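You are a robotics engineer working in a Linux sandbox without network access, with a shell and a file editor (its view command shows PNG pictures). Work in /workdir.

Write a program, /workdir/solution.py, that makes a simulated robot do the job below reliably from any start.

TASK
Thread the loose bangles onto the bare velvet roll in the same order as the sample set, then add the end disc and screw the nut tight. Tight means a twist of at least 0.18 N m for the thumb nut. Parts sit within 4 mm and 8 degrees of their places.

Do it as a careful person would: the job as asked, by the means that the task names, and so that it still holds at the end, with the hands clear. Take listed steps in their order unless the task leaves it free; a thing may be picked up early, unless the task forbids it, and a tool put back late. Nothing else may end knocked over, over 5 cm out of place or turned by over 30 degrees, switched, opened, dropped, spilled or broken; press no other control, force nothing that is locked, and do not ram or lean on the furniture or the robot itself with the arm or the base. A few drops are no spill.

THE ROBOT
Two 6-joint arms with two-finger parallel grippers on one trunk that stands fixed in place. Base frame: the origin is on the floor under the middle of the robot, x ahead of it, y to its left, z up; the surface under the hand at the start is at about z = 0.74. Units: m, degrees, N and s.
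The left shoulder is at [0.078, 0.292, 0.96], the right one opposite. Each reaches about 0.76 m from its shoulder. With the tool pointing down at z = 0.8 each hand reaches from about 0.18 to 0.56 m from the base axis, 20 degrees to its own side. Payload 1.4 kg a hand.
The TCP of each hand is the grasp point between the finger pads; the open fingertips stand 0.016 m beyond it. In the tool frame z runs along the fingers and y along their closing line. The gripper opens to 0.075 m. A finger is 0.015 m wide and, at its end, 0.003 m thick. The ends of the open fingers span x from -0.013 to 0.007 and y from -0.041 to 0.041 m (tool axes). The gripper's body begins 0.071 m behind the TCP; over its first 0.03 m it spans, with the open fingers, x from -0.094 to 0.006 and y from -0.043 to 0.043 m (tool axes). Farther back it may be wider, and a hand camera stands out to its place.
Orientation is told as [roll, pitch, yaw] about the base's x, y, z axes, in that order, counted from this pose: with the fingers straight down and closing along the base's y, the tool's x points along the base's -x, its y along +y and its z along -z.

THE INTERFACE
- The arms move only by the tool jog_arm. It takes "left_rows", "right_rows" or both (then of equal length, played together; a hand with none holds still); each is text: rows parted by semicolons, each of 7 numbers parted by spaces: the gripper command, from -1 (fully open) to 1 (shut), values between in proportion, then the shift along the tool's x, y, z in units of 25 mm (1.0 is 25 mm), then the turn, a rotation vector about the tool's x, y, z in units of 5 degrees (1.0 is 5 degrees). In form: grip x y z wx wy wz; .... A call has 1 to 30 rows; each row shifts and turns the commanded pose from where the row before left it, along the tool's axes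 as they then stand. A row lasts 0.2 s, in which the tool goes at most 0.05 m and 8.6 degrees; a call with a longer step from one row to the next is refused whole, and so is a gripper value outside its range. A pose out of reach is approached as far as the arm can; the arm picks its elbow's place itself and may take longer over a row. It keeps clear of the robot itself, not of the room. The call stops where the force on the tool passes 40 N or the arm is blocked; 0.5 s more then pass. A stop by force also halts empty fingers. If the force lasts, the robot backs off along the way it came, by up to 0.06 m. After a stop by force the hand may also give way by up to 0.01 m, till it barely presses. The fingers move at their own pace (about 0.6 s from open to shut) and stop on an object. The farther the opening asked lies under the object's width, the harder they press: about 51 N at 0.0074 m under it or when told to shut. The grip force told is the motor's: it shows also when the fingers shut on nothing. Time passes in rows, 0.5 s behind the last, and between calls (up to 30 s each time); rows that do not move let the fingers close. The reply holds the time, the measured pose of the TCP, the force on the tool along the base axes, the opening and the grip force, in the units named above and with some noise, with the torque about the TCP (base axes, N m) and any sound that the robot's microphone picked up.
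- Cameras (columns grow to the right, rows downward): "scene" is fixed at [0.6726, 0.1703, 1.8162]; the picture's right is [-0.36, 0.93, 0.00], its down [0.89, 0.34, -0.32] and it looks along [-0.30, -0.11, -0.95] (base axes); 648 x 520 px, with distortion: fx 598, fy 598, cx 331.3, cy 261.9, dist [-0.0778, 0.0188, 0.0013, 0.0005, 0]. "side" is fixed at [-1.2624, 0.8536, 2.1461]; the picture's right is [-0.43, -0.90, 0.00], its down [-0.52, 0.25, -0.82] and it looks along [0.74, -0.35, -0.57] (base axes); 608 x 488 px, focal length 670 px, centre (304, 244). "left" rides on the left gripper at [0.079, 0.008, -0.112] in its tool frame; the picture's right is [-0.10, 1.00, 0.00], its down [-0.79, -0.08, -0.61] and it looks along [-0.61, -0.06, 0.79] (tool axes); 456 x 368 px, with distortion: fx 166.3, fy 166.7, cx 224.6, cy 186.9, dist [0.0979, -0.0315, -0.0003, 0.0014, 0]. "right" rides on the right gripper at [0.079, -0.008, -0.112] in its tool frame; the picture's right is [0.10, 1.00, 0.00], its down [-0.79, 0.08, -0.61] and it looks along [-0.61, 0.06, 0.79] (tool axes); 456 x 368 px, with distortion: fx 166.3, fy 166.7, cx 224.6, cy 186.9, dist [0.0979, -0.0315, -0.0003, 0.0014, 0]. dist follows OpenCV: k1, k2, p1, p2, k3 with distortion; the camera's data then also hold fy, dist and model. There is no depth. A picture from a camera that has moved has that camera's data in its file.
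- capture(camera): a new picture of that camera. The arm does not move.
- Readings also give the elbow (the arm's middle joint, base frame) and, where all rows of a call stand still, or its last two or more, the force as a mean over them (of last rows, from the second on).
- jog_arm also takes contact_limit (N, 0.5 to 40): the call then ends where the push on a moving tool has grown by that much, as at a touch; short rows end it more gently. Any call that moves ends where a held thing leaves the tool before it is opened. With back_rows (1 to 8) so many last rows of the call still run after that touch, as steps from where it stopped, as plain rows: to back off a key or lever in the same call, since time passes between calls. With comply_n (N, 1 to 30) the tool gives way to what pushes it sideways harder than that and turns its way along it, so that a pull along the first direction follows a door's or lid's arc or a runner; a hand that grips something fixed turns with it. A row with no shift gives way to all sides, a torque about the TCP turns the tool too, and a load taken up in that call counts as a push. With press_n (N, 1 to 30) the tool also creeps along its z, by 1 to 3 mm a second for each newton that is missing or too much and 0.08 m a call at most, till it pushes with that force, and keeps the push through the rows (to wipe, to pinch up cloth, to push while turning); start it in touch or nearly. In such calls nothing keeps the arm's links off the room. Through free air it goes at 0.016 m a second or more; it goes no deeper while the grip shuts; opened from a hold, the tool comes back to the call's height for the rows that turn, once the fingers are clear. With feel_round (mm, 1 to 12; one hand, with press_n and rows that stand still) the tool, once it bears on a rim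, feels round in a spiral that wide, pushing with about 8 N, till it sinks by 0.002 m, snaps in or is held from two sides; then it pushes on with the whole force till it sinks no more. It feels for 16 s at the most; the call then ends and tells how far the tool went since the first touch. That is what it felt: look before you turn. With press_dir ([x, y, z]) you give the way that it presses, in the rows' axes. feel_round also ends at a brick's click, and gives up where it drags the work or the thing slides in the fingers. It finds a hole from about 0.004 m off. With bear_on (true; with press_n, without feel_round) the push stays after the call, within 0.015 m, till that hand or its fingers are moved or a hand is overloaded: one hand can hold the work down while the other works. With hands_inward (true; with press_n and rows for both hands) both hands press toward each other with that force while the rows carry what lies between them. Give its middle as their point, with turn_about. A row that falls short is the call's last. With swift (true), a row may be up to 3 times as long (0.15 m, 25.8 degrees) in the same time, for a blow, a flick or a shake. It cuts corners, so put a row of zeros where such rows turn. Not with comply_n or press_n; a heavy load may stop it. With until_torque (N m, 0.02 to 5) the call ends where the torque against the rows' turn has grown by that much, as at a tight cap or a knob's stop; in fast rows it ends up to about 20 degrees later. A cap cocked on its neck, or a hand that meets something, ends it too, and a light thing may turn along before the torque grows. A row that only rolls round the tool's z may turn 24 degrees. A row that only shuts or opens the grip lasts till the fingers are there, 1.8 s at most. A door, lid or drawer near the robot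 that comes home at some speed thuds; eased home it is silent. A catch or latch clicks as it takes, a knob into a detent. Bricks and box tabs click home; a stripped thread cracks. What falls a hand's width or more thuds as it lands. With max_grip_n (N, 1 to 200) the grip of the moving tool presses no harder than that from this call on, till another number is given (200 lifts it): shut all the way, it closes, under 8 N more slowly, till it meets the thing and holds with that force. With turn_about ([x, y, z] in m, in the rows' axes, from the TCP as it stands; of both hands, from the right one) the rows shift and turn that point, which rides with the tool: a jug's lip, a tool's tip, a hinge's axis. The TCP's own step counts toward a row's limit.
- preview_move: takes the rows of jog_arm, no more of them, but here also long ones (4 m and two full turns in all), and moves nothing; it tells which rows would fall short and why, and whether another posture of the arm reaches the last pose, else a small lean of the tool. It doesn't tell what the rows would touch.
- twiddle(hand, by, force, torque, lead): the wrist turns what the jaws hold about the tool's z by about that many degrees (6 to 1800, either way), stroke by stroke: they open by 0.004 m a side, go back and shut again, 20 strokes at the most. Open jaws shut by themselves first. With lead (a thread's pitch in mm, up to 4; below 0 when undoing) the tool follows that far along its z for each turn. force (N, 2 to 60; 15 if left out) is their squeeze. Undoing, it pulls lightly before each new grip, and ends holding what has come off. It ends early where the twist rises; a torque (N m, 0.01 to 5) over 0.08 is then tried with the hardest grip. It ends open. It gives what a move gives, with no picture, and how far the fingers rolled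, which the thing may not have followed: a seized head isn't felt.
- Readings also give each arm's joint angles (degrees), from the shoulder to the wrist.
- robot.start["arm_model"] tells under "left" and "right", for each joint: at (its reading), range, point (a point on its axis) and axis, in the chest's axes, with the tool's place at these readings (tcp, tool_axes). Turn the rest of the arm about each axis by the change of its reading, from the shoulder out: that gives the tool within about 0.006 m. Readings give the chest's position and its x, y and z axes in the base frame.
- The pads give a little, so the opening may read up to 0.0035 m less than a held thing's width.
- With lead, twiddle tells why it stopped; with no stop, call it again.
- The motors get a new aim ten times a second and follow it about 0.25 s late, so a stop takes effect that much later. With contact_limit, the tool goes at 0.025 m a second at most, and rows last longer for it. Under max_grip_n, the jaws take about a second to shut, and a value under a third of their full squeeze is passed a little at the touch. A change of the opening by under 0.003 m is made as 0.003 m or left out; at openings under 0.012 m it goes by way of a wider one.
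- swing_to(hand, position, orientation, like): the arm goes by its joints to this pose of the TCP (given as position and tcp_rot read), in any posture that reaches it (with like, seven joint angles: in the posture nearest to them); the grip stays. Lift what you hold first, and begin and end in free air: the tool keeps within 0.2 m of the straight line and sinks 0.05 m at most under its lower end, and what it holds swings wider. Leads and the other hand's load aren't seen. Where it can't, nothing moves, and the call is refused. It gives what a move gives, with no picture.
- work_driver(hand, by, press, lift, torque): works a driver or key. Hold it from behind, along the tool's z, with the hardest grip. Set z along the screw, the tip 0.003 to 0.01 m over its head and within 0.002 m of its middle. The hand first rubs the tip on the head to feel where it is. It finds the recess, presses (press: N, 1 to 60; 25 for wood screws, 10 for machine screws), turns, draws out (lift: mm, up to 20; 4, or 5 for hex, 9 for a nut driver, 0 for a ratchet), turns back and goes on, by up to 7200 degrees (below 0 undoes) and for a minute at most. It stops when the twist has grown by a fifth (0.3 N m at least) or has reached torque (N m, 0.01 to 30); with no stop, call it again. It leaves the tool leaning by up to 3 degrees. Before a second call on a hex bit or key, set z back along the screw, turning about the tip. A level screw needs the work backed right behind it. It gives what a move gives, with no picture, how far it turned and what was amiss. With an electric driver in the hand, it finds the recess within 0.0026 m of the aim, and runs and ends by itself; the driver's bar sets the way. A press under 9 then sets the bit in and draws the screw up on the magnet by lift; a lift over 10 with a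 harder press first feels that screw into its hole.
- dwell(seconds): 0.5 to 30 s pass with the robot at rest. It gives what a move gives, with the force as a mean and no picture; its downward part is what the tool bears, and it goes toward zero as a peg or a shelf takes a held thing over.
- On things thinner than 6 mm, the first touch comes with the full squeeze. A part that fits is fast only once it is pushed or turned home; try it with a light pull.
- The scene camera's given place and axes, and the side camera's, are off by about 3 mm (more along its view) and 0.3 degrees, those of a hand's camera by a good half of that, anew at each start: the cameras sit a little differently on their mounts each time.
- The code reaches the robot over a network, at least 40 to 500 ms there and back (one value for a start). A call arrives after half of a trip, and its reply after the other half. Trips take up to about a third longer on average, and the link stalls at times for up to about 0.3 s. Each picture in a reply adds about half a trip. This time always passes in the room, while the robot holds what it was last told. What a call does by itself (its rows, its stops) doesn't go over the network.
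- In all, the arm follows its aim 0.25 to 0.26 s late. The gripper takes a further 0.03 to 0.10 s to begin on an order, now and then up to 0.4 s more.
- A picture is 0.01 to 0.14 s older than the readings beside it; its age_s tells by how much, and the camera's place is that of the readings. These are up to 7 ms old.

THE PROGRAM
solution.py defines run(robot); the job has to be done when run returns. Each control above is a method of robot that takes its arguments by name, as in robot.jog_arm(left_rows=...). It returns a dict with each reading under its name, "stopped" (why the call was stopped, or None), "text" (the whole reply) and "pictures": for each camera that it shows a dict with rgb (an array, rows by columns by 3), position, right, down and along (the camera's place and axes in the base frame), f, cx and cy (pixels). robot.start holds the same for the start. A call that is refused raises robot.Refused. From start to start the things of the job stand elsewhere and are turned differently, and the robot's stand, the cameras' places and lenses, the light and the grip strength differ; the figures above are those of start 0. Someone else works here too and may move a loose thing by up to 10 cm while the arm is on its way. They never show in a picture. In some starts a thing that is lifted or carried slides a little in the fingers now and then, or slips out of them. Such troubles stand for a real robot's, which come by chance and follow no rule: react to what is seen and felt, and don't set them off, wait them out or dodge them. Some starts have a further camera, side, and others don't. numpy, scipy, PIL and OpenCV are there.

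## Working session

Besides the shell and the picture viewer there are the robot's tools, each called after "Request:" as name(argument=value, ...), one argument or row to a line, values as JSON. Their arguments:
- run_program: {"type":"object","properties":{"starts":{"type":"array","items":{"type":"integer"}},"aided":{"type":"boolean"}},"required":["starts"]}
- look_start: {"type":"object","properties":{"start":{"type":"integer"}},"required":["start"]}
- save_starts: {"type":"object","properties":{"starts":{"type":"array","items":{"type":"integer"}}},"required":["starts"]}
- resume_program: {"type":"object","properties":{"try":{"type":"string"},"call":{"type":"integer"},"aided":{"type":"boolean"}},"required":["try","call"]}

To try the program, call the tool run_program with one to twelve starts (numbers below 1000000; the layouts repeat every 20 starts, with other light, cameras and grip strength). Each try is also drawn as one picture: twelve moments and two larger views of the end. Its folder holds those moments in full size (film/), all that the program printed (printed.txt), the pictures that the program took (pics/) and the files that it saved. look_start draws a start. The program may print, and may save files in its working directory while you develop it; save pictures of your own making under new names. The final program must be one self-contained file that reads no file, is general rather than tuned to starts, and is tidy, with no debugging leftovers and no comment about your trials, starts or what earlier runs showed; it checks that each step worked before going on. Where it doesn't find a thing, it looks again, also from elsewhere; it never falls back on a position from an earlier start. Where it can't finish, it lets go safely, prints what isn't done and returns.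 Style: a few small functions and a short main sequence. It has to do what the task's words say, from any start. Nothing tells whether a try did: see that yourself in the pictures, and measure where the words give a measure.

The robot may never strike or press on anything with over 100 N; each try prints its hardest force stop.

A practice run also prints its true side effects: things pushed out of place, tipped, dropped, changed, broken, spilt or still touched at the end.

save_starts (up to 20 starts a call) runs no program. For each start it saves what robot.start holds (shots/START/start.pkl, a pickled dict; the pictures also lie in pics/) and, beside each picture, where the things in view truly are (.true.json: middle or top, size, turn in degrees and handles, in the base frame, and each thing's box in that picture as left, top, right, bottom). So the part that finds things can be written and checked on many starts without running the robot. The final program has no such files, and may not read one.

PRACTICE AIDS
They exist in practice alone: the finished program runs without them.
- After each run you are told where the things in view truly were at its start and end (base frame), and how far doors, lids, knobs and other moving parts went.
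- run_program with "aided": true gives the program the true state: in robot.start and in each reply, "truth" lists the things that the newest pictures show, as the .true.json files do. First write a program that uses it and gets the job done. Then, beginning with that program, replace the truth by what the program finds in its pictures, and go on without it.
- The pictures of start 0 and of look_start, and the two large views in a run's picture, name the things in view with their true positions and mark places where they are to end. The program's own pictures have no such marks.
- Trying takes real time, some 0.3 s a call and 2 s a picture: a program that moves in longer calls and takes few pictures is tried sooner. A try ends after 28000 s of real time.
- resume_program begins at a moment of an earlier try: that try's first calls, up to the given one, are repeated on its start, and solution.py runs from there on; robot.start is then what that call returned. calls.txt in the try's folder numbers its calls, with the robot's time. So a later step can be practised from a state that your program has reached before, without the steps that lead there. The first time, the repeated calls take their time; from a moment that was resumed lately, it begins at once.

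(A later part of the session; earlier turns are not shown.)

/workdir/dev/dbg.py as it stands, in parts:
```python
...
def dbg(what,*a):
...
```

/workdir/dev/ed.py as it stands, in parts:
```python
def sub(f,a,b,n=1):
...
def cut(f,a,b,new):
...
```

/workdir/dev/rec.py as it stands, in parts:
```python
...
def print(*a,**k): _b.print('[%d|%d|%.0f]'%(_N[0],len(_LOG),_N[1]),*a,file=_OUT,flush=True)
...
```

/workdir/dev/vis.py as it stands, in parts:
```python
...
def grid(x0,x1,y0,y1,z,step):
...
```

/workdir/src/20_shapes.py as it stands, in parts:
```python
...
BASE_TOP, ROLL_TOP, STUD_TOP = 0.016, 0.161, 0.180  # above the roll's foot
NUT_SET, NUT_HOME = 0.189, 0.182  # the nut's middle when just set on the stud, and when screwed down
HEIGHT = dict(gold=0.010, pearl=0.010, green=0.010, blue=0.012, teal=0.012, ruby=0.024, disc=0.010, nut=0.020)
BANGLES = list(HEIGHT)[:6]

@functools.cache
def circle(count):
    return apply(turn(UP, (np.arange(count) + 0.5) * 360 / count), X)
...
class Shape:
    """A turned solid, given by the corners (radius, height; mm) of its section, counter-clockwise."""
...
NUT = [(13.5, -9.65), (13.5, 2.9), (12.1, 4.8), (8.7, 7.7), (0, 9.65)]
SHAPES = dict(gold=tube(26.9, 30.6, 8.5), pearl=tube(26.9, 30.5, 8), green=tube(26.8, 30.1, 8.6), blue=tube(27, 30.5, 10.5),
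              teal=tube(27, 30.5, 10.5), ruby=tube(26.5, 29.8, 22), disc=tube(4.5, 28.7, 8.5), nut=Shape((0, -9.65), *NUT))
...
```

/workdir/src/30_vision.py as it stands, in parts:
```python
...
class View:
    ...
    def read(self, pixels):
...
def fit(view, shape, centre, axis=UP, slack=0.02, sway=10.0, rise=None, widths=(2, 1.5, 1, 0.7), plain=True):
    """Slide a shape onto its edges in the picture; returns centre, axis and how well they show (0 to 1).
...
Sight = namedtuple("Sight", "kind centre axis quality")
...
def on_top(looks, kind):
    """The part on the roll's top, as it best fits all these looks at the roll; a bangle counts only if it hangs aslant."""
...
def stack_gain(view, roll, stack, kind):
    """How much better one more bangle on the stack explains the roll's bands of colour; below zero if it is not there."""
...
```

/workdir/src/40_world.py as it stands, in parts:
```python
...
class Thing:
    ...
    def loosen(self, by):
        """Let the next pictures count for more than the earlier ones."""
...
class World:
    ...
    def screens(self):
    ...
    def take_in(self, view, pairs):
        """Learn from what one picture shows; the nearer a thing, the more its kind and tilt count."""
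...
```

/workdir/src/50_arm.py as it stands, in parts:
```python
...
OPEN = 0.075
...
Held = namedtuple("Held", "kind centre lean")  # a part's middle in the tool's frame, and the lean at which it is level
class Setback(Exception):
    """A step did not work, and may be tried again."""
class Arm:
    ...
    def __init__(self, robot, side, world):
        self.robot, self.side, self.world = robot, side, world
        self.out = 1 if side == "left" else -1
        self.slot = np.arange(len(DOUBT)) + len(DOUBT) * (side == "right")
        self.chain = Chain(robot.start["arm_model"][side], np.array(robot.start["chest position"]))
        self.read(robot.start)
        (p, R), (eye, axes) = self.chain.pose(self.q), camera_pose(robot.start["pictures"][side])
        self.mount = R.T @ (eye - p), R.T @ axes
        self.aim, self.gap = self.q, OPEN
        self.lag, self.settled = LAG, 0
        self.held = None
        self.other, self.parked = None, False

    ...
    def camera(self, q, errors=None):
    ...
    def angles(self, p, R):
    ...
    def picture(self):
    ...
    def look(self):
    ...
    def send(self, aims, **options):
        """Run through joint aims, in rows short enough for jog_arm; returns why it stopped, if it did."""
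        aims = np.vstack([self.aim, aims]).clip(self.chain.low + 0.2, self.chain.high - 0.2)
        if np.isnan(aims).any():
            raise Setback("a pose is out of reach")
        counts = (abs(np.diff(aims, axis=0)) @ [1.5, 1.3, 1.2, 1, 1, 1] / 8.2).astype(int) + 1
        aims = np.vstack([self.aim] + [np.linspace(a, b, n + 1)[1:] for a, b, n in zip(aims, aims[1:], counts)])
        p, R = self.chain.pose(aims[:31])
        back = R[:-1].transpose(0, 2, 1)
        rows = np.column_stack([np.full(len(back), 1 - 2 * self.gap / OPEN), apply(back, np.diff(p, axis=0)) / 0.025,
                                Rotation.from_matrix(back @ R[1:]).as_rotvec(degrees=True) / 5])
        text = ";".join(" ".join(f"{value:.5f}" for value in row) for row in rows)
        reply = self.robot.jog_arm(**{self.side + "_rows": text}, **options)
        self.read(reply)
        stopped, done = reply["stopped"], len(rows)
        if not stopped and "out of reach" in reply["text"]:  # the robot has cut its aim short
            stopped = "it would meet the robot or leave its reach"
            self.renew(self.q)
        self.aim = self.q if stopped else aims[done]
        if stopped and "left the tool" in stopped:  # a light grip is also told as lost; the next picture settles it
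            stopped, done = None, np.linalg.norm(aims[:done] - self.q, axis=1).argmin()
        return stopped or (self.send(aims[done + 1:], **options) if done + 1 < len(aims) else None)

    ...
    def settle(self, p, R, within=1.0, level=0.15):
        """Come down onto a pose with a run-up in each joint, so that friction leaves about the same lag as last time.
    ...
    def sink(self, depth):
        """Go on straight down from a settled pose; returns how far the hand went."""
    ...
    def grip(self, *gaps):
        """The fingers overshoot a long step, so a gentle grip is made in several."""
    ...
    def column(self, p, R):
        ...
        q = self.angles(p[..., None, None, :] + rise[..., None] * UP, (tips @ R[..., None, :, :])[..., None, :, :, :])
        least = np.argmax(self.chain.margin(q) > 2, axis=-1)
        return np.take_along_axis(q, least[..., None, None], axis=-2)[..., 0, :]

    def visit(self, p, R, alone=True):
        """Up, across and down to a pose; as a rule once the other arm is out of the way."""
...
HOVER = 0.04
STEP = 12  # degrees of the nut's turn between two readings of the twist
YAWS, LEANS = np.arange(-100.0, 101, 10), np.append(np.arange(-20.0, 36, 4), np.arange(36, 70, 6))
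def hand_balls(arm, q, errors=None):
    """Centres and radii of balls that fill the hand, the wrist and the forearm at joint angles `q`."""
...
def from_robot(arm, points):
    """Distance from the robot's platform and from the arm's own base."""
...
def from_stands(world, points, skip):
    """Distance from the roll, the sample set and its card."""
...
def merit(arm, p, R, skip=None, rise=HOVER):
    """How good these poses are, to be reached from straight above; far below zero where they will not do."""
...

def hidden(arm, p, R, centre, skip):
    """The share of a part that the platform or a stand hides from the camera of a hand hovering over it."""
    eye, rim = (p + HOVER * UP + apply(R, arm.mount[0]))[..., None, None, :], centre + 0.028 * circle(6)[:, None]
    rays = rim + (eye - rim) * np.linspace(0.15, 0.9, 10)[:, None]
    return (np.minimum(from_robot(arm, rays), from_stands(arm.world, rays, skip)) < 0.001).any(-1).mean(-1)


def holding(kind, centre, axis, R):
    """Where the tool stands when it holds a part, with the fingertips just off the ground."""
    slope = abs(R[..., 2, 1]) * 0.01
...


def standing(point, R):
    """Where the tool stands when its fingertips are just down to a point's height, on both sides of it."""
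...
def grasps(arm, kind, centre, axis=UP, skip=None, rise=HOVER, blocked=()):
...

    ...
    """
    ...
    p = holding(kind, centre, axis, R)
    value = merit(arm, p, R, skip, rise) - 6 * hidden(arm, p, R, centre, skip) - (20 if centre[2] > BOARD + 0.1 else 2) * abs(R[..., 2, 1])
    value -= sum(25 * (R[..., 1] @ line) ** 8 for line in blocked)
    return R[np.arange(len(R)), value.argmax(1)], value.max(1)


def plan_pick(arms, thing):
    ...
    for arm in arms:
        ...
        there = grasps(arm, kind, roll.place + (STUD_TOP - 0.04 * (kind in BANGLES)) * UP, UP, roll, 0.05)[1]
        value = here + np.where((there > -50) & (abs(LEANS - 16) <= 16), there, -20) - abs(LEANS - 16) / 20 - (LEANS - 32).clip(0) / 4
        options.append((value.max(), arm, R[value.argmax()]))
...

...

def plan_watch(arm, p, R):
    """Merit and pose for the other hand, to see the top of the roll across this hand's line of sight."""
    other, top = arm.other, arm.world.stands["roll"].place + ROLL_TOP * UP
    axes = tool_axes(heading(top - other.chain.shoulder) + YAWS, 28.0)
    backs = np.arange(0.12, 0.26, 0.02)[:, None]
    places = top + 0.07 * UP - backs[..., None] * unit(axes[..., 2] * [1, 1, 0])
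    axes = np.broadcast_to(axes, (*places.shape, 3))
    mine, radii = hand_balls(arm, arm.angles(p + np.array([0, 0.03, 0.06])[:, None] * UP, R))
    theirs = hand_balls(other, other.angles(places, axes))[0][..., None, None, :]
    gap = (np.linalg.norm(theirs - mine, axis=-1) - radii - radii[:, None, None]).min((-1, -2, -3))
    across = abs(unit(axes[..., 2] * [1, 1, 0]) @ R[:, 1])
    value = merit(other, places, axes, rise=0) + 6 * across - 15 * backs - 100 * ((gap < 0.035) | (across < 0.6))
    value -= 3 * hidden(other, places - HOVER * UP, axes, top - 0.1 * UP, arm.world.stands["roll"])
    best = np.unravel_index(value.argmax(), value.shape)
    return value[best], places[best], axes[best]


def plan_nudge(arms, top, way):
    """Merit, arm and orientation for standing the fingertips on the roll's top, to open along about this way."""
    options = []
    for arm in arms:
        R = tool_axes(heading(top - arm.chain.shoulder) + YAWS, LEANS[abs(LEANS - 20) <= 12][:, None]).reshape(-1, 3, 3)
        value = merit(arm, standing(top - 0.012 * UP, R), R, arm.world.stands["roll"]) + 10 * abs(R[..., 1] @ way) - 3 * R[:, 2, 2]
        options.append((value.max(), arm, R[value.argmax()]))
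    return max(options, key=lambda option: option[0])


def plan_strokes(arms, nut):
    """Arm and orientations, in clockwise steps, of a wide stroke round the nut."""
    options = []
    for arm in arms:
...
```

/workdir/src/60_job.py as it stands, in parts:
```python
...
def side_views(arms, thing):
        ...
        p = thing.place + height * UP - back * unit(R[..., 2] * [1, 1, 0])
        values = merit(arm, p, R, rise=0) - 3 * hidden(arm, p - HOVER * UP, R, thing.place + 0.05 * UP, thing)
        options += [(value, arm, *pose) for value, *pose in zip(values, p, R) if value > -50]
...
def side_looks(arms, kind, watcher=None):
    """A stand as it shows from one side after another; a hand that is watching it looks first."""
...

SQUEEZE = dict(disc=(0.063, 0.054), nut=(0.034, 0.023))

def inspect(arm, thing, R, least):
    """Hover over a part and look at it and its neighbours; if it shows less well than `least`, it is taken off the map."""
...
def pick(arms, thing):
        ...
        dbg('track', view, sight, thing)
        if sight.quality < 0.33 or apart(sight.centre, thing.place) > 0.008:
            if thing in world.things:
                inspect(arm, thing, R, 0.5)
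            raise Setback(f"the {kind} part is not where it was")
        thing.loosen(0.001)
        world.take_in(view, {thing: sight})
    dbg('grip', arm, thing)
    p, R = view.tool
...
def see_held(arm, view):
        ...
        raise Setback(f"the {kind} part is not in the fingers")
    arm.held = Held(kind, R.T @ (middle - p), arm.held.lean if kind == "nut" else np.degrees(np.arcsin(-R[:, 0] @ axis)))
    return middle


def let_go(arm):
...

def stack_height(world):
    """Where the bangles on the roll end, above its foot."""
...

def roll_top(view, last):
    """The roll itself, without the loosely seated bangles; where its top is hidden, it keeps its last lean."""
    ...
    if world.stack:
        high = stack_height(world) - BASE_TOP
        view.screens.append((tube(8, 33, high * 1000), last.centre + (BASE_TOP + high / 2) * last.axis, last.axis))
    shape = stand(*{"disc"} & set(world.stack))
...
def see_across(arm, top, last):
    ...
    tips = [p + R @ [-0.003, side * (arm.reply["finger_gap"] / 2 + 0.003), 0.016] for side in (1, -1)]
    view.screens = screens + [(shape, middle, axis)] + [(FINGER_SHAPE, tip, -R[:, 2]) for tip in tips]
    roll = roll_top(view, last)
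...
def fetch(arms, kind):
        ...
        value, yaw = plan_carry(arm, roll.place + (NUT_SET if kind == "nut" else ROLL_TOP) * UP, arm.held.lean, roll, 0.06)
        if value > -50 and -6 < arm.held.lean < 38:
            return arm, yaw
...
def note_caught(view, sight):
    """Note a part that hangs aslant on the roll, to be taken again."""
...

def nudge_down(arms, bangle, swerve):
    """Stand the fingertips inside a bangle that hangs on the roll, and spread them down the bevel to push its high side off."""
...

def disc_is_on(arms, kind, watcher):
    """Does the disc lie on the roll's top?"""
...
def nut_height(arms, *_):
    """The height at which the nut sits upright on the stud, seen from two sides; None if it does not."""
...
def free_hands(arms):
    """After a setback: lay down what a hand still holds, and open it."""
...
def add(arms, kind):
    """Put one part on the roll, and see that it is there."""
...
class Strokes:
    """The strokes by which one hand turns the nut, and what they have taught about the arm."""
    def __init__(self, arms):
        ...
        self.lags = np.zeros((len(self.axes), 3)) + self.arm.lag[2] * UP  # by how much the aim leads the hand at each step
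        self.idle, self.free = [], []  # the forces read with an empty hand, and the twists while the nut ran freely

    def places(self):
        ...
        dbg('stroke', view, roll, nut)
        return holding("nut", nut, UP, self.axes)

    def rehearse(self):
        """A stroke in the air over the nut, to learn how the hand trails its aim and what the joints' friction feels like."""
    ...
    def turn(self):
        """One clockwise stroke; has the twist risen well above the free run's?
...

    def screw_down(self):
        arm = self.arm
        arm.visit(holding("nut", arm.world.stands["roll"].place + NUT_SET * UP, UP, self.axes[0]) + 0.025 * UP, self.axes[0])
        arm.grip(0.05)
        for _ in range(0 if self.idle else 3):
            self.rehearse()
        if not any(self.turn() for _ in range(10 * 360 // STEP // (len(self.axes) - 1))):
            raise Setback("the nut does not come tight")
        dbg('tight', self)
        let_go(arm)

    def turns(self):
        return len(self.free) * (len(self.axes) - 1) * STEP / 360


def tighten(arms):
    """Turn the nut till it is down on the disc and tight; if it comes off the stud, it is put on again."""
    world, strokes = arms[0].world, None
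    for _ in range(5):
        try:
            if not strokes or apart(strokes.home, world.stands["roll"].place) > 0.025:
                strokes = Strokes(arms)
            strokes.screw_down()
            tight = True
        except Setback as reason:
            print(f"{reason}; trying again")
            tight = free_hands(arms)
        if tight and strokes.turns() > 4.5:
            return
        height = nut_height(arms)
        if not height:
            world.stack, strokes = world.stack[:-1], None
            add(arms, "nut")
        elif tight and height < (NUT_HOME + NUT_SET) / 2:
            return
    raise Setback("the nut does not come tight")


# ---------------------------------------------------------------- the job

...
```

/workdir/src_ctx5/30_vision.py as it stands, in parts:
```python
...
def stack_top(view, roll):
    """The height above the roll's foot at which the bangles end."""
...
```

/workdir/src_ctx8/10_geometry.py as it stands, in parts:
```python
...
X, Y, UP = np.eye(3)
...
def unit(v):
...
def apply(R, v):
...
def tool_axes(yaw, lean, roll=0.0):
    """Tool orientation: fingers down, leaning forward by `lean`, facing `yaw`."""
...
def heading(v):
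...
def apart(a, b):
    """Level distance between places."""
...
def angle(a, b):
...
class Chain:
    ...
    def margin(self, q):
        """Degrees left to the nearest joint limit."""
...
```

```bash
cd /workdir; cp -r src src_ctx9; cat dev/ed.py; cat dev/g2.py | head -40
```

```text
def sub(f,a,b,n=1):
    s=open(f).read(); assert s.count(a)>=1,(f,a); open(f,'w').write(s.replace(a,b) if n==0 else s.replace(a,b,n))
def cut(f,a,b,new):
    s=open(f).read(); i=s.index(a); j=s.index(b,i) if b else len(s); open(f,'w').write(s[:i]+new+s[j:])
G,S,V,W,A,J=['/workdir/src/'+n+'.py' for n in('10_geometry','20_shapes','30_vision','40_world','50_arm','60_job')]
from off import *
import json
def world(n,rng):
    class R: start=pickle.load(open(f'/workdir/shots/{n}/start.pkl','rb'))
    tt={}
    for f in glob.glob(f'/workdir/shots/{n}/pics/*.true.json'):
        j=json.load(open(f)); j=j if isinstance(j,list) else j['things']
        for t in j: tt[str(t['centre'])]=t
    T=truths(tt.values()); W=World(); W.state=rng.normal(size=34)*np.tile(DOUBT,2)*np.tile([1]*8+[.3]*3+[1]*6,2); arms=[Arm(R,s,W) for s in('left','right')]; arms[0].other,arms[1].other=arms[::-1]
    for k,c,tilt in T:
        t=Thing(W,Sight(k,c,UP,1)); W.state[t.slot]=c
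        if k in HEIGHT: W.things.append(t); t.tilts=turn(Y,tilt)@UP if c[0]>.49 else UP
        else: W.stands[k]=t
    return W,arms,[t for t in tt.values() if 'board' in t['name']]
if __name__=='__main__':
    rng=np.random.default_rng(0); cross=[]
    for n in range(20):
        W,arms,b=world(n,rng); s=''
        if n==0: print(arms[1].chain.low,arms[1].chain.high)
        if len(W.stands)<2: continue
        for t in W.things:
            if abs(t.place[1])>.15 and t.place[0]<.3:
                val,arm,R=plan_pick(arms,t)
                if arm.out*t.place[1]<0:
                    v2=plan_pick([arm.other],t)[0]; s+=' %s(%.2f,%.2f) %.0f/own %.0f;'%(t.kind,*t.place[:2],val,v2)
                    cross.append(hand_balls(arm,arm.column(holding(t.kind,t.place,UP,R)+HOVER*UP,R))[0].reshape(-1,30,3)*[1,arm.out,1] if 0 else (hand_balls(arm,arm.column(holding(t.kind,t.place,UP,R)+HOVER*UP,R)),arm.out))
        ys=[t.place[1] for t in W.things]; print(n,b and b[0]['centre'][:2],'y %.2f..%.2f'%(min(ys),max(ys)),s)
    pickle.dump(cross,open('dev/cross.pkl','wb'))
```

```bash
cd /workdir; cat > dev/e9a.py <<'E'
exec(open('dev/ed.py').read())
# shapes
cut(S,'@functools.cache\ndef stand(','FINGER_SHAPE','''def stack_top(parts):
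    """Where these bangles end on a roll, above its foot."""
    return 0.021 + sum(HEIGHT[kind] for kind in parts if kind in BANGLES)


@functools.cache
def stand(*parts):
    """A roll on its base with these parts on it."""
    top = 1000 * stack_top(parts)
    corners = [(0, 0), (55, 0), (54.7, 16)] + ([(30.4, 16), (30.4, top)] if top > 25 else [(25.8, 16)])
    if top < 145 or "disc" not in parts:
        corners += [(25.8, top)] * (top > 25) + [(25.8, 150)] * (top < 149) + [(17, 161)]
    corners += [(29, 162.5), (29, 171)] * ("disc" in parts)
    if "nut" in parts:
        return Shape(*corners, *((r, z + 1000 * NUT_HOME) for r, z in NUT))
    return Shape(*corners, (3.6, corners[-1][1]), (3.6, 179), (0, 179))


''')
cut(J,'def stack_height(','def roll_top','')
sub(J,'''        high = stack_height(world) - BASE_TOP
''','''        high = (0.166 if "disc" in world.stack else stack_top(world.stack)) - BASE_TOP
''')
# arm
sub(A,'aims = np.vstack([self.aim, aims]).clip(self.chain.low + 0.2, self.chain.high - 0.2)','aims = np.vstack([self.aim, np.clip(aims, self.chain.low + 0.2, self.chain.high - 0.2)])')
sub(A,'least = np.argmax(self.chain.margin(q) > 2, axis=-1)','least = np.minimum(self.chain.margin(q), 2.5).argmax(-1)')
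sub(A,"        self.held = None\n        self.other","        self.held, self.aside = None, 0.0  # `aside`: where along the closing line the camera sees the middle of the grip\n        self.other")
cut(A,'def hidden(','def holding','''def hidden(arm, p, R, centre, skip):
    """How much it counts against these poses that the platform or a stand hides a part from the hand's camera."""
    eye, rim = (p + apply(R, arm.mount[0]))[..., None, None, :], centre + 0.028 * circle(6)[:, None]
    rays = rim + (eye - rim) * np.linspace(0.15, 0.95, 20)[:, None]
    share = (np.minimum(from_robot(arm, rays) - 0.005, from_stands(arm.world, rays, skip)) < 0.001).any(-1).mean(-1)
    return np.interp(share, [0, 0.2, 0.7], [0, 1.5, 30])


''')
sub(A,'- 6 * hidden(arm, p, R, centre, skip) - (20 if','- hidden(arm, p, R, centre, skip) - (20 if')
sub(A,'value = merit(arm, p, R, skip, rise) - 6 * hidden(arm, p, R, centre, skip)\n    return value.max()','value = merit(arm, p, R, skip, rise) - hidden(arm, p, R, centre, skip)\n    return value.max()')
sub(A,'np.where((there > -50) & (abs(LEANS - 16) <= 16), there, -20)','np.where((there > -50) & (abs(LEANS - 12) <= 20), there, -20)')
sub(J,'if value > -50 and -6 < arm.held.lean < 38:','if value > -50 and -14 < arm.held.lean < 38:')
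sub(J,'3 * hidden(arm, p - HOVER * UP, R, thing.place + 0.05 * UP, thing)','hidden(arm, p, R, thing.place + 0.05 * UP, thing) / 4')
cut(A,'def plan_watch(','def plan_nudge','''def plan_watch(arm, p, R):
    """Merit and pose for the other hand, to see the top of the roll across this hand's line of sight.

    Its wide-angle camera sees finest what is near and well to the side of the picture.
    """
    other, roll = arm.other, arm.world.stands["roll"]
    top, swerves = roll.place + ROLL_TOP * UP, np.arange(-36, 37, 12)
    swerve, aside, far, lean = (grid.ravel() for grid in np.meshgrid(
        np.append(swerves, swerves + 180), [-50, -38, 0, 38, 50], np.arange(0.17, 0.34, 0.02), [12, 28]))
    ray, axes = apply(turn(UP, heading(R[:, 1]) + swerve), X), tool_axes(heading(R[:, 1]) + swerve + aside, lean)
    eye = apply(axes, other.mount[0])
    places = top + 0.06 * UP - far[:, None] * ray - eye * [1, 1, 0]
    keep = other.chain.margin(other.angles(places, axes)) > 2.5
    if not keep.any():
        return -100, p, R
    places, axes, ray, sight = places[keep], axes[keep], ray[keep], (top - places - eye)[keep]
    q = other.angles(places, axes)
    mine, radii = hand_balls(arm, arm.angles(p + np.array([0, 0.025, 0.05])[:, None] * UP, R))
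    theirs = hand_balls(other, q + (other.q - q) * np.array([0, 0.2, 0.45])[:, None, None])[0][..., None, None, :]
    gap = (np.linalg.norm(theirs - mine, axis=-1) - radii - radii[:, None, None]).min((0, -1, -2, -3))
    local = apply(np.swapaxes(axes @ other.mount[1], 1, 2), np.array([sight + way * 0.03 * R[:, 0] * [1, 1, 0] for way in (1, -1)]))
    ends = local[..., :2] / local[..., 2:]
    behind = top + sight[:, None] * np.linspace(0.2, 1.5, 10)[:, None]
    value = merit(other, places, axes, rise=0) + 4 * np.log2(np.linalg.norm(ends[0] - ends[1], axis=1) / np.linalg.norm(R[:2, 0]) / 0.2)
    value += 8 * abs(ray @ R[:, 1]) + 60 * np.minimum(gap, 0.05) - 100 * ((gap < 0.03) | (abs(ends[..., 0]).max(0) > 1.17))
    value -= 2 * (from_stands(arm.world, behind, roll) < 0.02).any(1) + hidden(other, places, axes, top - 0.1 * UP, roll) / 4
    return value.max(), places[value.argmax()], axes[value.argmax()]


''')
sub(A,'"""Merit, arm and orientation for standing the fingertips on the roll\'s top, to open along about this way."""','"""Merit, arm and orientation for lowering the fingertips beside the roll\'s top, with the closing line about this way."""')
# job
sub(J,'''        if sight.quality < 0.33 or apart(sight.centre, thing.place) > 0.008:
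            if thing in world.things:
                inspect(arm, thing, R, 0.5)
            raise Setback(f"the {kind} part is not where it was")
        thing.loosen(0.001)
        world.take_in(view, {thing: sight})
''','''        if sight.quality > 0.33 and apart(sight.centre, thing.place) < 0.008:
            thing.loosen(0.001)
            world.take_in(view, {thing: sight})
        elif rise:
            if thing in world.things and inspect(arm, thing, R, 0.5):
                thing.blocked.append(R[:, 1])
            raise Setback(f"the {kind} part is not where it was")
''')
sub(J,'''    arm.held = Held(kind, R.T @ (middle - p), arm.held.lean if kind == "nut" else np.degrees(np.arcsin(-R[:, 0] @ axis)))
''','''    arm.held = Held(kind, R.T @ (middle - p), arm.held.lean if kind == "nut" else np.degrees(np.arcsin(-R[:, 0] @ axis)))
    arm.aside += 0.3 * (arm.held.centre[1] - arm.aside)
''')
cut(J,'def nudge_down(','def disc_is_on','''def nudge_down(arms, bangle, roll, wider):
    """Press down the high side of a bangle that hangs on the roll, with a fingertip that follows the bevel without touching it."""
    kind, top = bangle.kind, arms[0].world.stands["roll"].place + ROLL_TOP * UP
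    value, arm, R = plan_nudge(arms, top, unit(bangle.axis * [1, 1, 0]))
    dbg('nudge', value, arm.side, angle(R[:, 1], unit(bangle.axis * [1, 1, 0])), angle(R[:, 2], -UP), angle(bangle.axis, UP))
    if value < -50:
        raise Setback("the top of the roll is out of reach")
    high = -R[:, 1] * np.sign(R[:, 1] @ bangle.axis)
    shift = (BESIDE + wider - OPEN / 2) * high - arm.aside * R[:, 1]
    arm.visit(standing(top + shift + HOVER * UP, R), R)
    for rise in (0.012, 0.004):
        view, hanging = arm.look(), bangle.centre - roll.centre
        view.screens.append((SHAPES[kind], top - ROLL_TOP * UP + hanging + 1e-6, bangle.axis))
        roll = roll_top(view, None)
        view.screens = [(stand(), roll.centre, roll.axis)]
        bangle = Sight(kind, *fit(view, SHAPES[kind], roll.centre + hanging, bangle.axis, slack=0.002, sway=3))
        crest = bangle.centre - roll.centre + 0.028 * unit(high - (high @ bangle.axis) * bangle.axis) + 0.45 * HEIGHT[kind] * bangle.axis
        dbg('crest', view, roll, bangle, crest @ high, crest[2], arm)
        arm.settle(standing(roll.centre + (crest[2] + rise) * roll.axis + shift, R), R, 0.0009, 0.3)
    radii = np.arange(BESIDE, np.clip(crest @ high - 0.0055, 0.005, 0.021), -0.0015)[::-1]
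    heights = np.maximum(np.linspace(crest[2] + 0.004, 0.149, len(radii)), np.interp(radii, [0.019, BESIDE], [0.1615, 0.149]))
    gaps = OPEN - 2 * (BESIDE - radii)
    arm.grip(gaps[0] + 0.004, gaps[0])
    dbg('spread', arm, roll, high, 0)
    for arm.gap, depth in zip([*gaps[1:], OPEN], [*-np.diff(heights), 0.011]):
        arm.sink(depth)
        dbg('spread', arm, roll, high, depth)
    let_go(arm)


def bangle_is_on(arms, kind, watcher):
    """Has the bangle come down onto the stack? If it hangs on the roll's top, it is helped down."""
    for tried, wider in enumerate([0, 0.0012, -0.0012] * 2 + [None]):
        for view, roll in itertools.islice(side_looks(arms, "roll", watcher), 3):
            gain, bangle = stack_gain(view, roll, arms[0].world.stack, kind), on_top([(view, roll)], kind)
            dbg('caught', view, roll, bangle, kind, gain)
            if bangle.quality > 0.53 + gain.clip(0) * (0.1 if tried < 2 else 1):
                break
            if gain > 0.04:
                return True
        else:
            return False
        if wider is None:
            return note_caught(view, bangle)
        watcher = None
        with contextlib.suppress(Setback):
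            nudge_down(arms, bangle, roll, wider)
        free_hands(arms)


''')
sub(J,'SQUEEZE = dict(','BESIDE = 0.0265  # how far from the roll\'s axis a fingertip passes its side\nSQUEEZE = dict(')
sub(J,'''        return holding("nut", nut, UP, self.axes)
''','''        return holding("nut", nut, UP, self.axes) - self.arm.aside * self.axes[..., 1]
''')
cut(J,'    def screw_down(self):','# ---------------------------------------------------------------- the job','''    def screw_down(self):
        """Turn till the twist has risen in two of the last three strokes."""
        arm, risen = self.arm, []
        arm.visit(holding("nut", arm.world.stands["roll"].place + NUT_SET * UP, UP, self.axes[0]) + 0.025 * UP, self.axes[0])
        arm.grip(0.05)
        for _ in range(0 if self.idle else 3):
            self.rehearse()
        while sum(risen[-3:]) < 2:
            if len(risen) * self.share > 10:
                raise Setback("the nut does not come tight")
            risen.append(self.turn())
        dbg('tight', self)


def tighten(arms):
    """Turn the nut till it is down on the disc and tight; if it comes off the stud, it is put on again."""
    world, strokes, turns = arms[0].world, None, 0
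    for _ in range(5):
        tight = False
        try:
            if not strokes or apart(strokes.home, world.stands["roll"].place) > 0.025:
                strokes = Strokes(arms)
            before = len(strokes.free)
            strokes.screw_down()
            tight = True
        except Setback as reason:
            print(f"{reason}; trying again")
        turns += (len(strokes.free) - before) * strokes.share if strokes else 0
        free_hands(arms)
        if tight and turns > 3:
            return
        if not 2 < turns < 10 and not nut_height(arms):
            world.stack, turns = world.stack[:-1], 0
            add(arms, "nut")
    raise Setback("the nut does not come tight")


''')
sub(J,'''        self.idle, self.free = [], []''','''        self.share = (len(self.axes) - 1) * STEP / 360  # of a full turn, in one stroke
        self.idle, self.free = [], []''')
E
python3 dev/e9a.py; grep -n "stack_height\|turns()" src/*.py dev/dbg.py
```

```text
dev/dbg.py:68:        s=a[0]; print('tight after %.1f turns'%s.turns())
```

```bash
cd /workdir && ls && wc src/*.py dev/dbg.py dev/modes.py && cat src/10_geometry.py src/20_shapes.py
```

```text
__pycache__
dev
pics
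runs
shots
solution.py
src
src_ctx5
src_ctx7
src_ctx8
src_ctx9
start0
view
   95   502  4085 src/10_geometry.py
  115   823  5884 src/20_shapes.py
  299  2233 16584 src/30_vision.py
  109   720  5638 src/40_world.py
  325  2492 18353 src/50_arm.py
  633  3634 28908 src/60_job.py
   71   399  6599 dev/dbg.py
   17    60   791 dev/modes.py
 1664 10863 86842 total
import contextlib
import copy
import functools
import itertools
from collections import Counter, namedtuple

import cv2
import numpy as np
from scipy import ndimage
from scipy.spatial.transform import Rotation

X, Y, UP = np.eye(3)


# ---------------------------------------------------------------- geometry

def unit(v):
    return v / (np.linalg.norm(v, axis=-1, keepdims=True) + 1e-12)


def turn(axis, degrees=1.0):
    """Rotation matrices about an axis; any number of angles or axes at once."""
    vector = np.asarray(axis) * np.radians(degrees)[..., None]
    return Rotation.from_rotvec(vector.reshape(-1, 3)).as_matrix().reshape(*vector.shape, 3)


def apply(R, v):
    return (R @ np.asarray(v)[..., None])[..., 0]


def tool_axes(yaw, lean, roll=0.0):
    """Tool orientation: fingers down, leaning forward by `lean`, facing `yaw`."""
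    return turn(UP, yaw) @ turn(-Y, lean) @ turn(X, roll) @ np.diag([-1.0, 1.0, -1.0])


def heading(v):
    return np.degrees(np.arctan2(v[..., 1], v[..., 0]))


def apart(a, b):
    """Level distance between places."""
    return np.linalg.norm((a - b)[..., :2], axis=-1)


def angle(a, b):
    return np.degrees(np.arccos(np.clip(a @ b, -1, 1)))


class Chain:
    """Closed-form kinematics of one arm, with its lengths and limits taken from the arm model."""

    def __init__(self, model, chest):
        real = np.any(model["axis"], axis=1)
        point, axis = np.array(model["point"])[real] + chest, unit(np.array(model["axis"])[real])
        tcp, R = np.array(model["tcp"]) + chest, Rotation.from_matrix(np.transpose(model["tool_axes"])).as_matrix()
        wrist = point[5] + axis[5] * ((point[4] - point[5]) @ axis[5])
        self.wrist = R.T @ (wrist - tcp)
        self.shoulder = np.array([*point[0, :2], point[1, 2]])
        self.out, self.upper, self.fore, self.neck = np.linalg.norm(
            [point[1] - self.shoulder, point[2] - point[1], point[3] - point[2], wrist - point[3]], axis=1)
        sense = np.sign([axis[0, 2], 1, 1, 1, axis[4] @ np.cross(axis[1], UP), axis[5] @ R[:, 2]])
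        room = (np.array(model["range"])[real].T - np.array(model["at"])[real]) * sense
        self.low, self.high = np.sort(room, axis=0) + self.angles(tcp, R)
        self.low[2] = max(self.low[2], 15.0)  # keep the elbow from stretching fully

    def joints(self, q):
        """Where the elbow, the forearm's end and the wrist are."""
        swing, lift, bend, nod = np.moveaxis(q[..., :4], -1, 0)
        elbow = self.out * X + self.upper * apply(turn(Y, lift), X)
        end = elbow + self.fore * apply(turn(Y, lift + bend), X)
        wrist = end - self.neck * apply(turn(Y, lift + bend + nod), UP)
        return self.shoulder + apply(turn(UP, swing), np.array([elbow, end, wrist]))

    def pose(self, q):
        R = tool_axes(q[..., 0], -q[..., 1:4].sum(-1), q[..., 4]) @ turn(UP, q[..., 5])
        return self.joints(q)[2] - apply(R, self.wrist), R

    def angles(self, p, R):
        """Joint angles for a pose of the tool; NaN where it is out of reach."""
        wrist = p + apply(R, self.wrist) - self.shoulder
        swing = heading(wrist)
        R = turn(UP, -swing) @ R
        side, lean = np.arcsin(R[..., 1, 2]), np.arctan2(R[..., 0, 2], -R[..., 2, 2])
        across = np.cos(lean)[..., None] * R[..., 0, :] + np.sin(lean)[..., None] * R[..., 2, :]
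        r = np.hypot(wrist[..., 0], wrist[..., 1]) - self.out - self.neck * np.sin(lean)
        z = wrist[..., 2] + self.neck * np.cos(lean)
        with np.errstate(invalid="ignore"):
            bend = np.arccos((r * r + z * z - self.upper ** 2 - self.fore ** 2) / (2 * self.upper * self.fore))
        lift = -np.arctan2(z, r) - np.arctan2(self.fore * np.sin(bend), self.upper + self.fore * np.cos(bend))
        roll = np.arctan2(across[..., 1], -across[..., 0])
        return np.degrees(np.stack([np.radians(swing), lift, bend, -lift - bend - lean, side, roll], -1))

    def margin(self, q):
        """Degrees left to the nearest joint limit."""
        return np.nan_to_num(np.minimum(q - self.low, self.high - q).min(-1), nan=-99.0)


# ---------------------------------------------------------------- shapes of the parts

BOARD = 0.751  # height of the board that the work stands on
PLATFORM = np.array([0.16, 0.44, 0.852])  # upper front corner of the robot's platform
BASE_TOP, ROLL_TOP, STUD_TOP = 0.016, 0.161, 0.180  # above the roll's foot
NUT_SET, NUT_HOME = 0.189, 0.182  # the nut's middle when just set on the stud, and when screwed down
HEIGHT = dict(gold=0.010, pearl=0.010, green=0.010, blue=0.012, teal=0.012, ruby=0.024, disc=0.010, nut=0.020)
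BANGLES = list(HEIGHT)[:6]


@functools.cache
def circle(count):
    return apply(turn(UP, (np.arange(count) + 0.5) * 360 / count), X)


def frame(axis):
    x = unit(np.cross(Y, axis))
    return np.column_stack([x, np.cross(axis, x), axis])


class Shape:
    """A turned solid, given by the corners (radius, height; mm) of its section, counter-clockwise."""

    def __init__(self, *corners):
        self.corner = np.array(corners) / 1000
        self.edge = np.roll(self.corner, -1, axis=0) - self.corner
        self.normal = unit(self.edge[:, ::-1] * [1, -1])
        self.section = np.zeros((2400, 600), np.uint8)  # 0.1 mm cells, from 30 mm below the origin
        cv2.fillPoly(self.section, [np.int32((self.corner + [0, 0.03]) * 1e4)], 1)
        self.section = cv2.erode(self.section, np.ones((7, 7)))
        self.squeeze = np.eye(3)

    def squeezed(self, way, share):
        """This solid narrowed to a share of its width along a direction in the room."""
        shape = copy.copy(self)
        shape.squeeze = np.eye(3) + (share - 1) * np.outer(way, way)
        return shape

    def hides(self, points, eye):
        """Which points have this solid between them and the eye, all in the solid's frame."""
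        way, (wide, high) = unit(eye - points), self.corner.max(0)
        level = np.hypot(way[:, 0], way[:, 1]) + 1e-6
        nearest = -(points * way)[:, :2].sum(1) / level ** 2
        enter = np.maximum(nearest - wide / level, 0.001)
        leave = np.minimum(nearest + wide / level, (high - points[:, 2]) / np.maximum(way[:, 2], 1e-6))
        ray = points[:, None] + np.linspace(enter, np.maximum(enter, leave), 40, axis=1)[..., None] * way[:, None]
        r, z = np.int32(np.hypot(ray[..., 0], ray[..., 1]) * 1e4), np.int32((ray[..., 2] + 0.03) * 1e4)
        return self.section[z.clip(0, 2399), r.clip(0, 599)].any(1)

    def facing(self, around, eye):
        """For each face and direction round the axis: does it face the eye?"""
        return self.normal[:, :1] * (around @ eye) + self.normal[:, 1:] * eye[2] > (self.normal * self.corner).sum(1)[:, None]

    def outline(self, eye):
        """Points, tangents (with the solid on their left) and weights of the edges seen from the eye."""
        parts = []
        for i, ((r, z), (dr, dz), (nr, nz)) in enumerate(zip(self.corner, self.edge, self.normal)):
            if r > 0:
                around = circle(int(16 + 900 * r))
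                before, after = 1 * self.facing(around, eye)[[i - 1, i]]
                crease = 0.4 * (self.normal[i - 1] @ self.normal[i] < 0.7)
                parts.append((around * r + z * UP, np.cross(UP, around) * (2 * after - 1)[:, None],
                              np.array([0, 1, crease])[before + after]))
            graze = (nr * r + nz * (z - eye[2])) / (nr * np.hypot(*eye[:2]) + 1e-12)
            if r + dr > 0 and abs(graze) < 1:
                count = int(1 + abs(dz) / (0.0015 + 0.1 * r))
                t = ((np.arange(count) + 0.5) / count)[:, None]
                for side in (1, -1):
                    way = turn(UP, heading(eye) + side * np.degrees(np.arccos(graze))) @ X
                    parts.append((way * (r + dr * t) + UP * (z + dz * t), side * (way * dr + UP * dz) + 0 * t, np.ones(count)))
        points, tangents, weights = (np.concatenate(part) for part in zip(*parts))
        seen = (weights > 0) & ~self.hides(points, eye)
        return points[seen], unit(tangents[seen]), weights[seen]

    def surface(self, eye):
        """Points on the faces seen from the eye."""
        around, middle = circle(32), self.corner + self.edge / 2
        points = middle[:, :1, None] * around + middle[:, 1:, None] * UP
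        sight = unit(eye - points)
        square = self.normal[:, :1] * (sight * around).sum(-1) + self.normal[:, 1:] * sight[..., 2]
        points = points[(square * np.linalg.norm(self.edge, axis=1)[:, None] > 0.002) & (middle[:, :1] > 0)]
        return points[~self.hides(points, eye)]


def tube(inner, outer, height):
    return Shape((inner, -height / 2), (outer, -height / 2), (outer, height / 2), (inner, height / 2))


NUT = [(13.5, -9.65), (13.5, 2.9), (12.1, 4.8), (8.7, 7.7), (0, 9.65)]
SHAPES = dict(gold=tube(26.9, 30.6, 8.5), pearl=tube(26.9, 30.5, 8), green=tube(26.8, 30.1, 8.6), blue=tube(27, 30.5, 10.5),
              teal=tube(27, 30.5, 10.5), ruby=tube(26.5, 29.8, 22), disc=tube(4.5, 28.7, 8.5), nut=Shape((0, -9.65), *NUT))


def stack_top(parts):
    """Where these bangles end on a roll, above its foot."""
    return 0.021 + sum(HEIGHT[kind] for kind in parts if kind in BANGLES)


@functools.cache
def stand(*parts):
    """A roll on its base with these parts on it."""
    top = 1000 * stack_top(parts)
    corners = [(0, 0), (55, 0), (54.7, 16)] + ([(30.4, 16), (30.4, top)] if top > 25 else [(25.8, 16)])
    if top < 145 or "disc" not in parts:
        corners += [(25.8, top)] * (top > 25) + [(25.8, 150)] * (top < 149) + [(17, 161)]
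    corners += [(29, 162.5), (29, 171)] * ("disc" in parts)
    if "nut" in parts:
        return Shape(*corners, *((r, z + 1000 * NUT_HOME) for r, z in NUT))
    return Shape(*corners, (3.6, corners[-1][1]), (3.6, 179), (0, 179))


FINGER_SHAPE = Shape((0, -2), (9, -2), (24, 60), (0, 60))  # wraps a finger, from its tip up
FULL = ("gold",) * 13 + ("disc", "nut")  # any finished set has this outline
```

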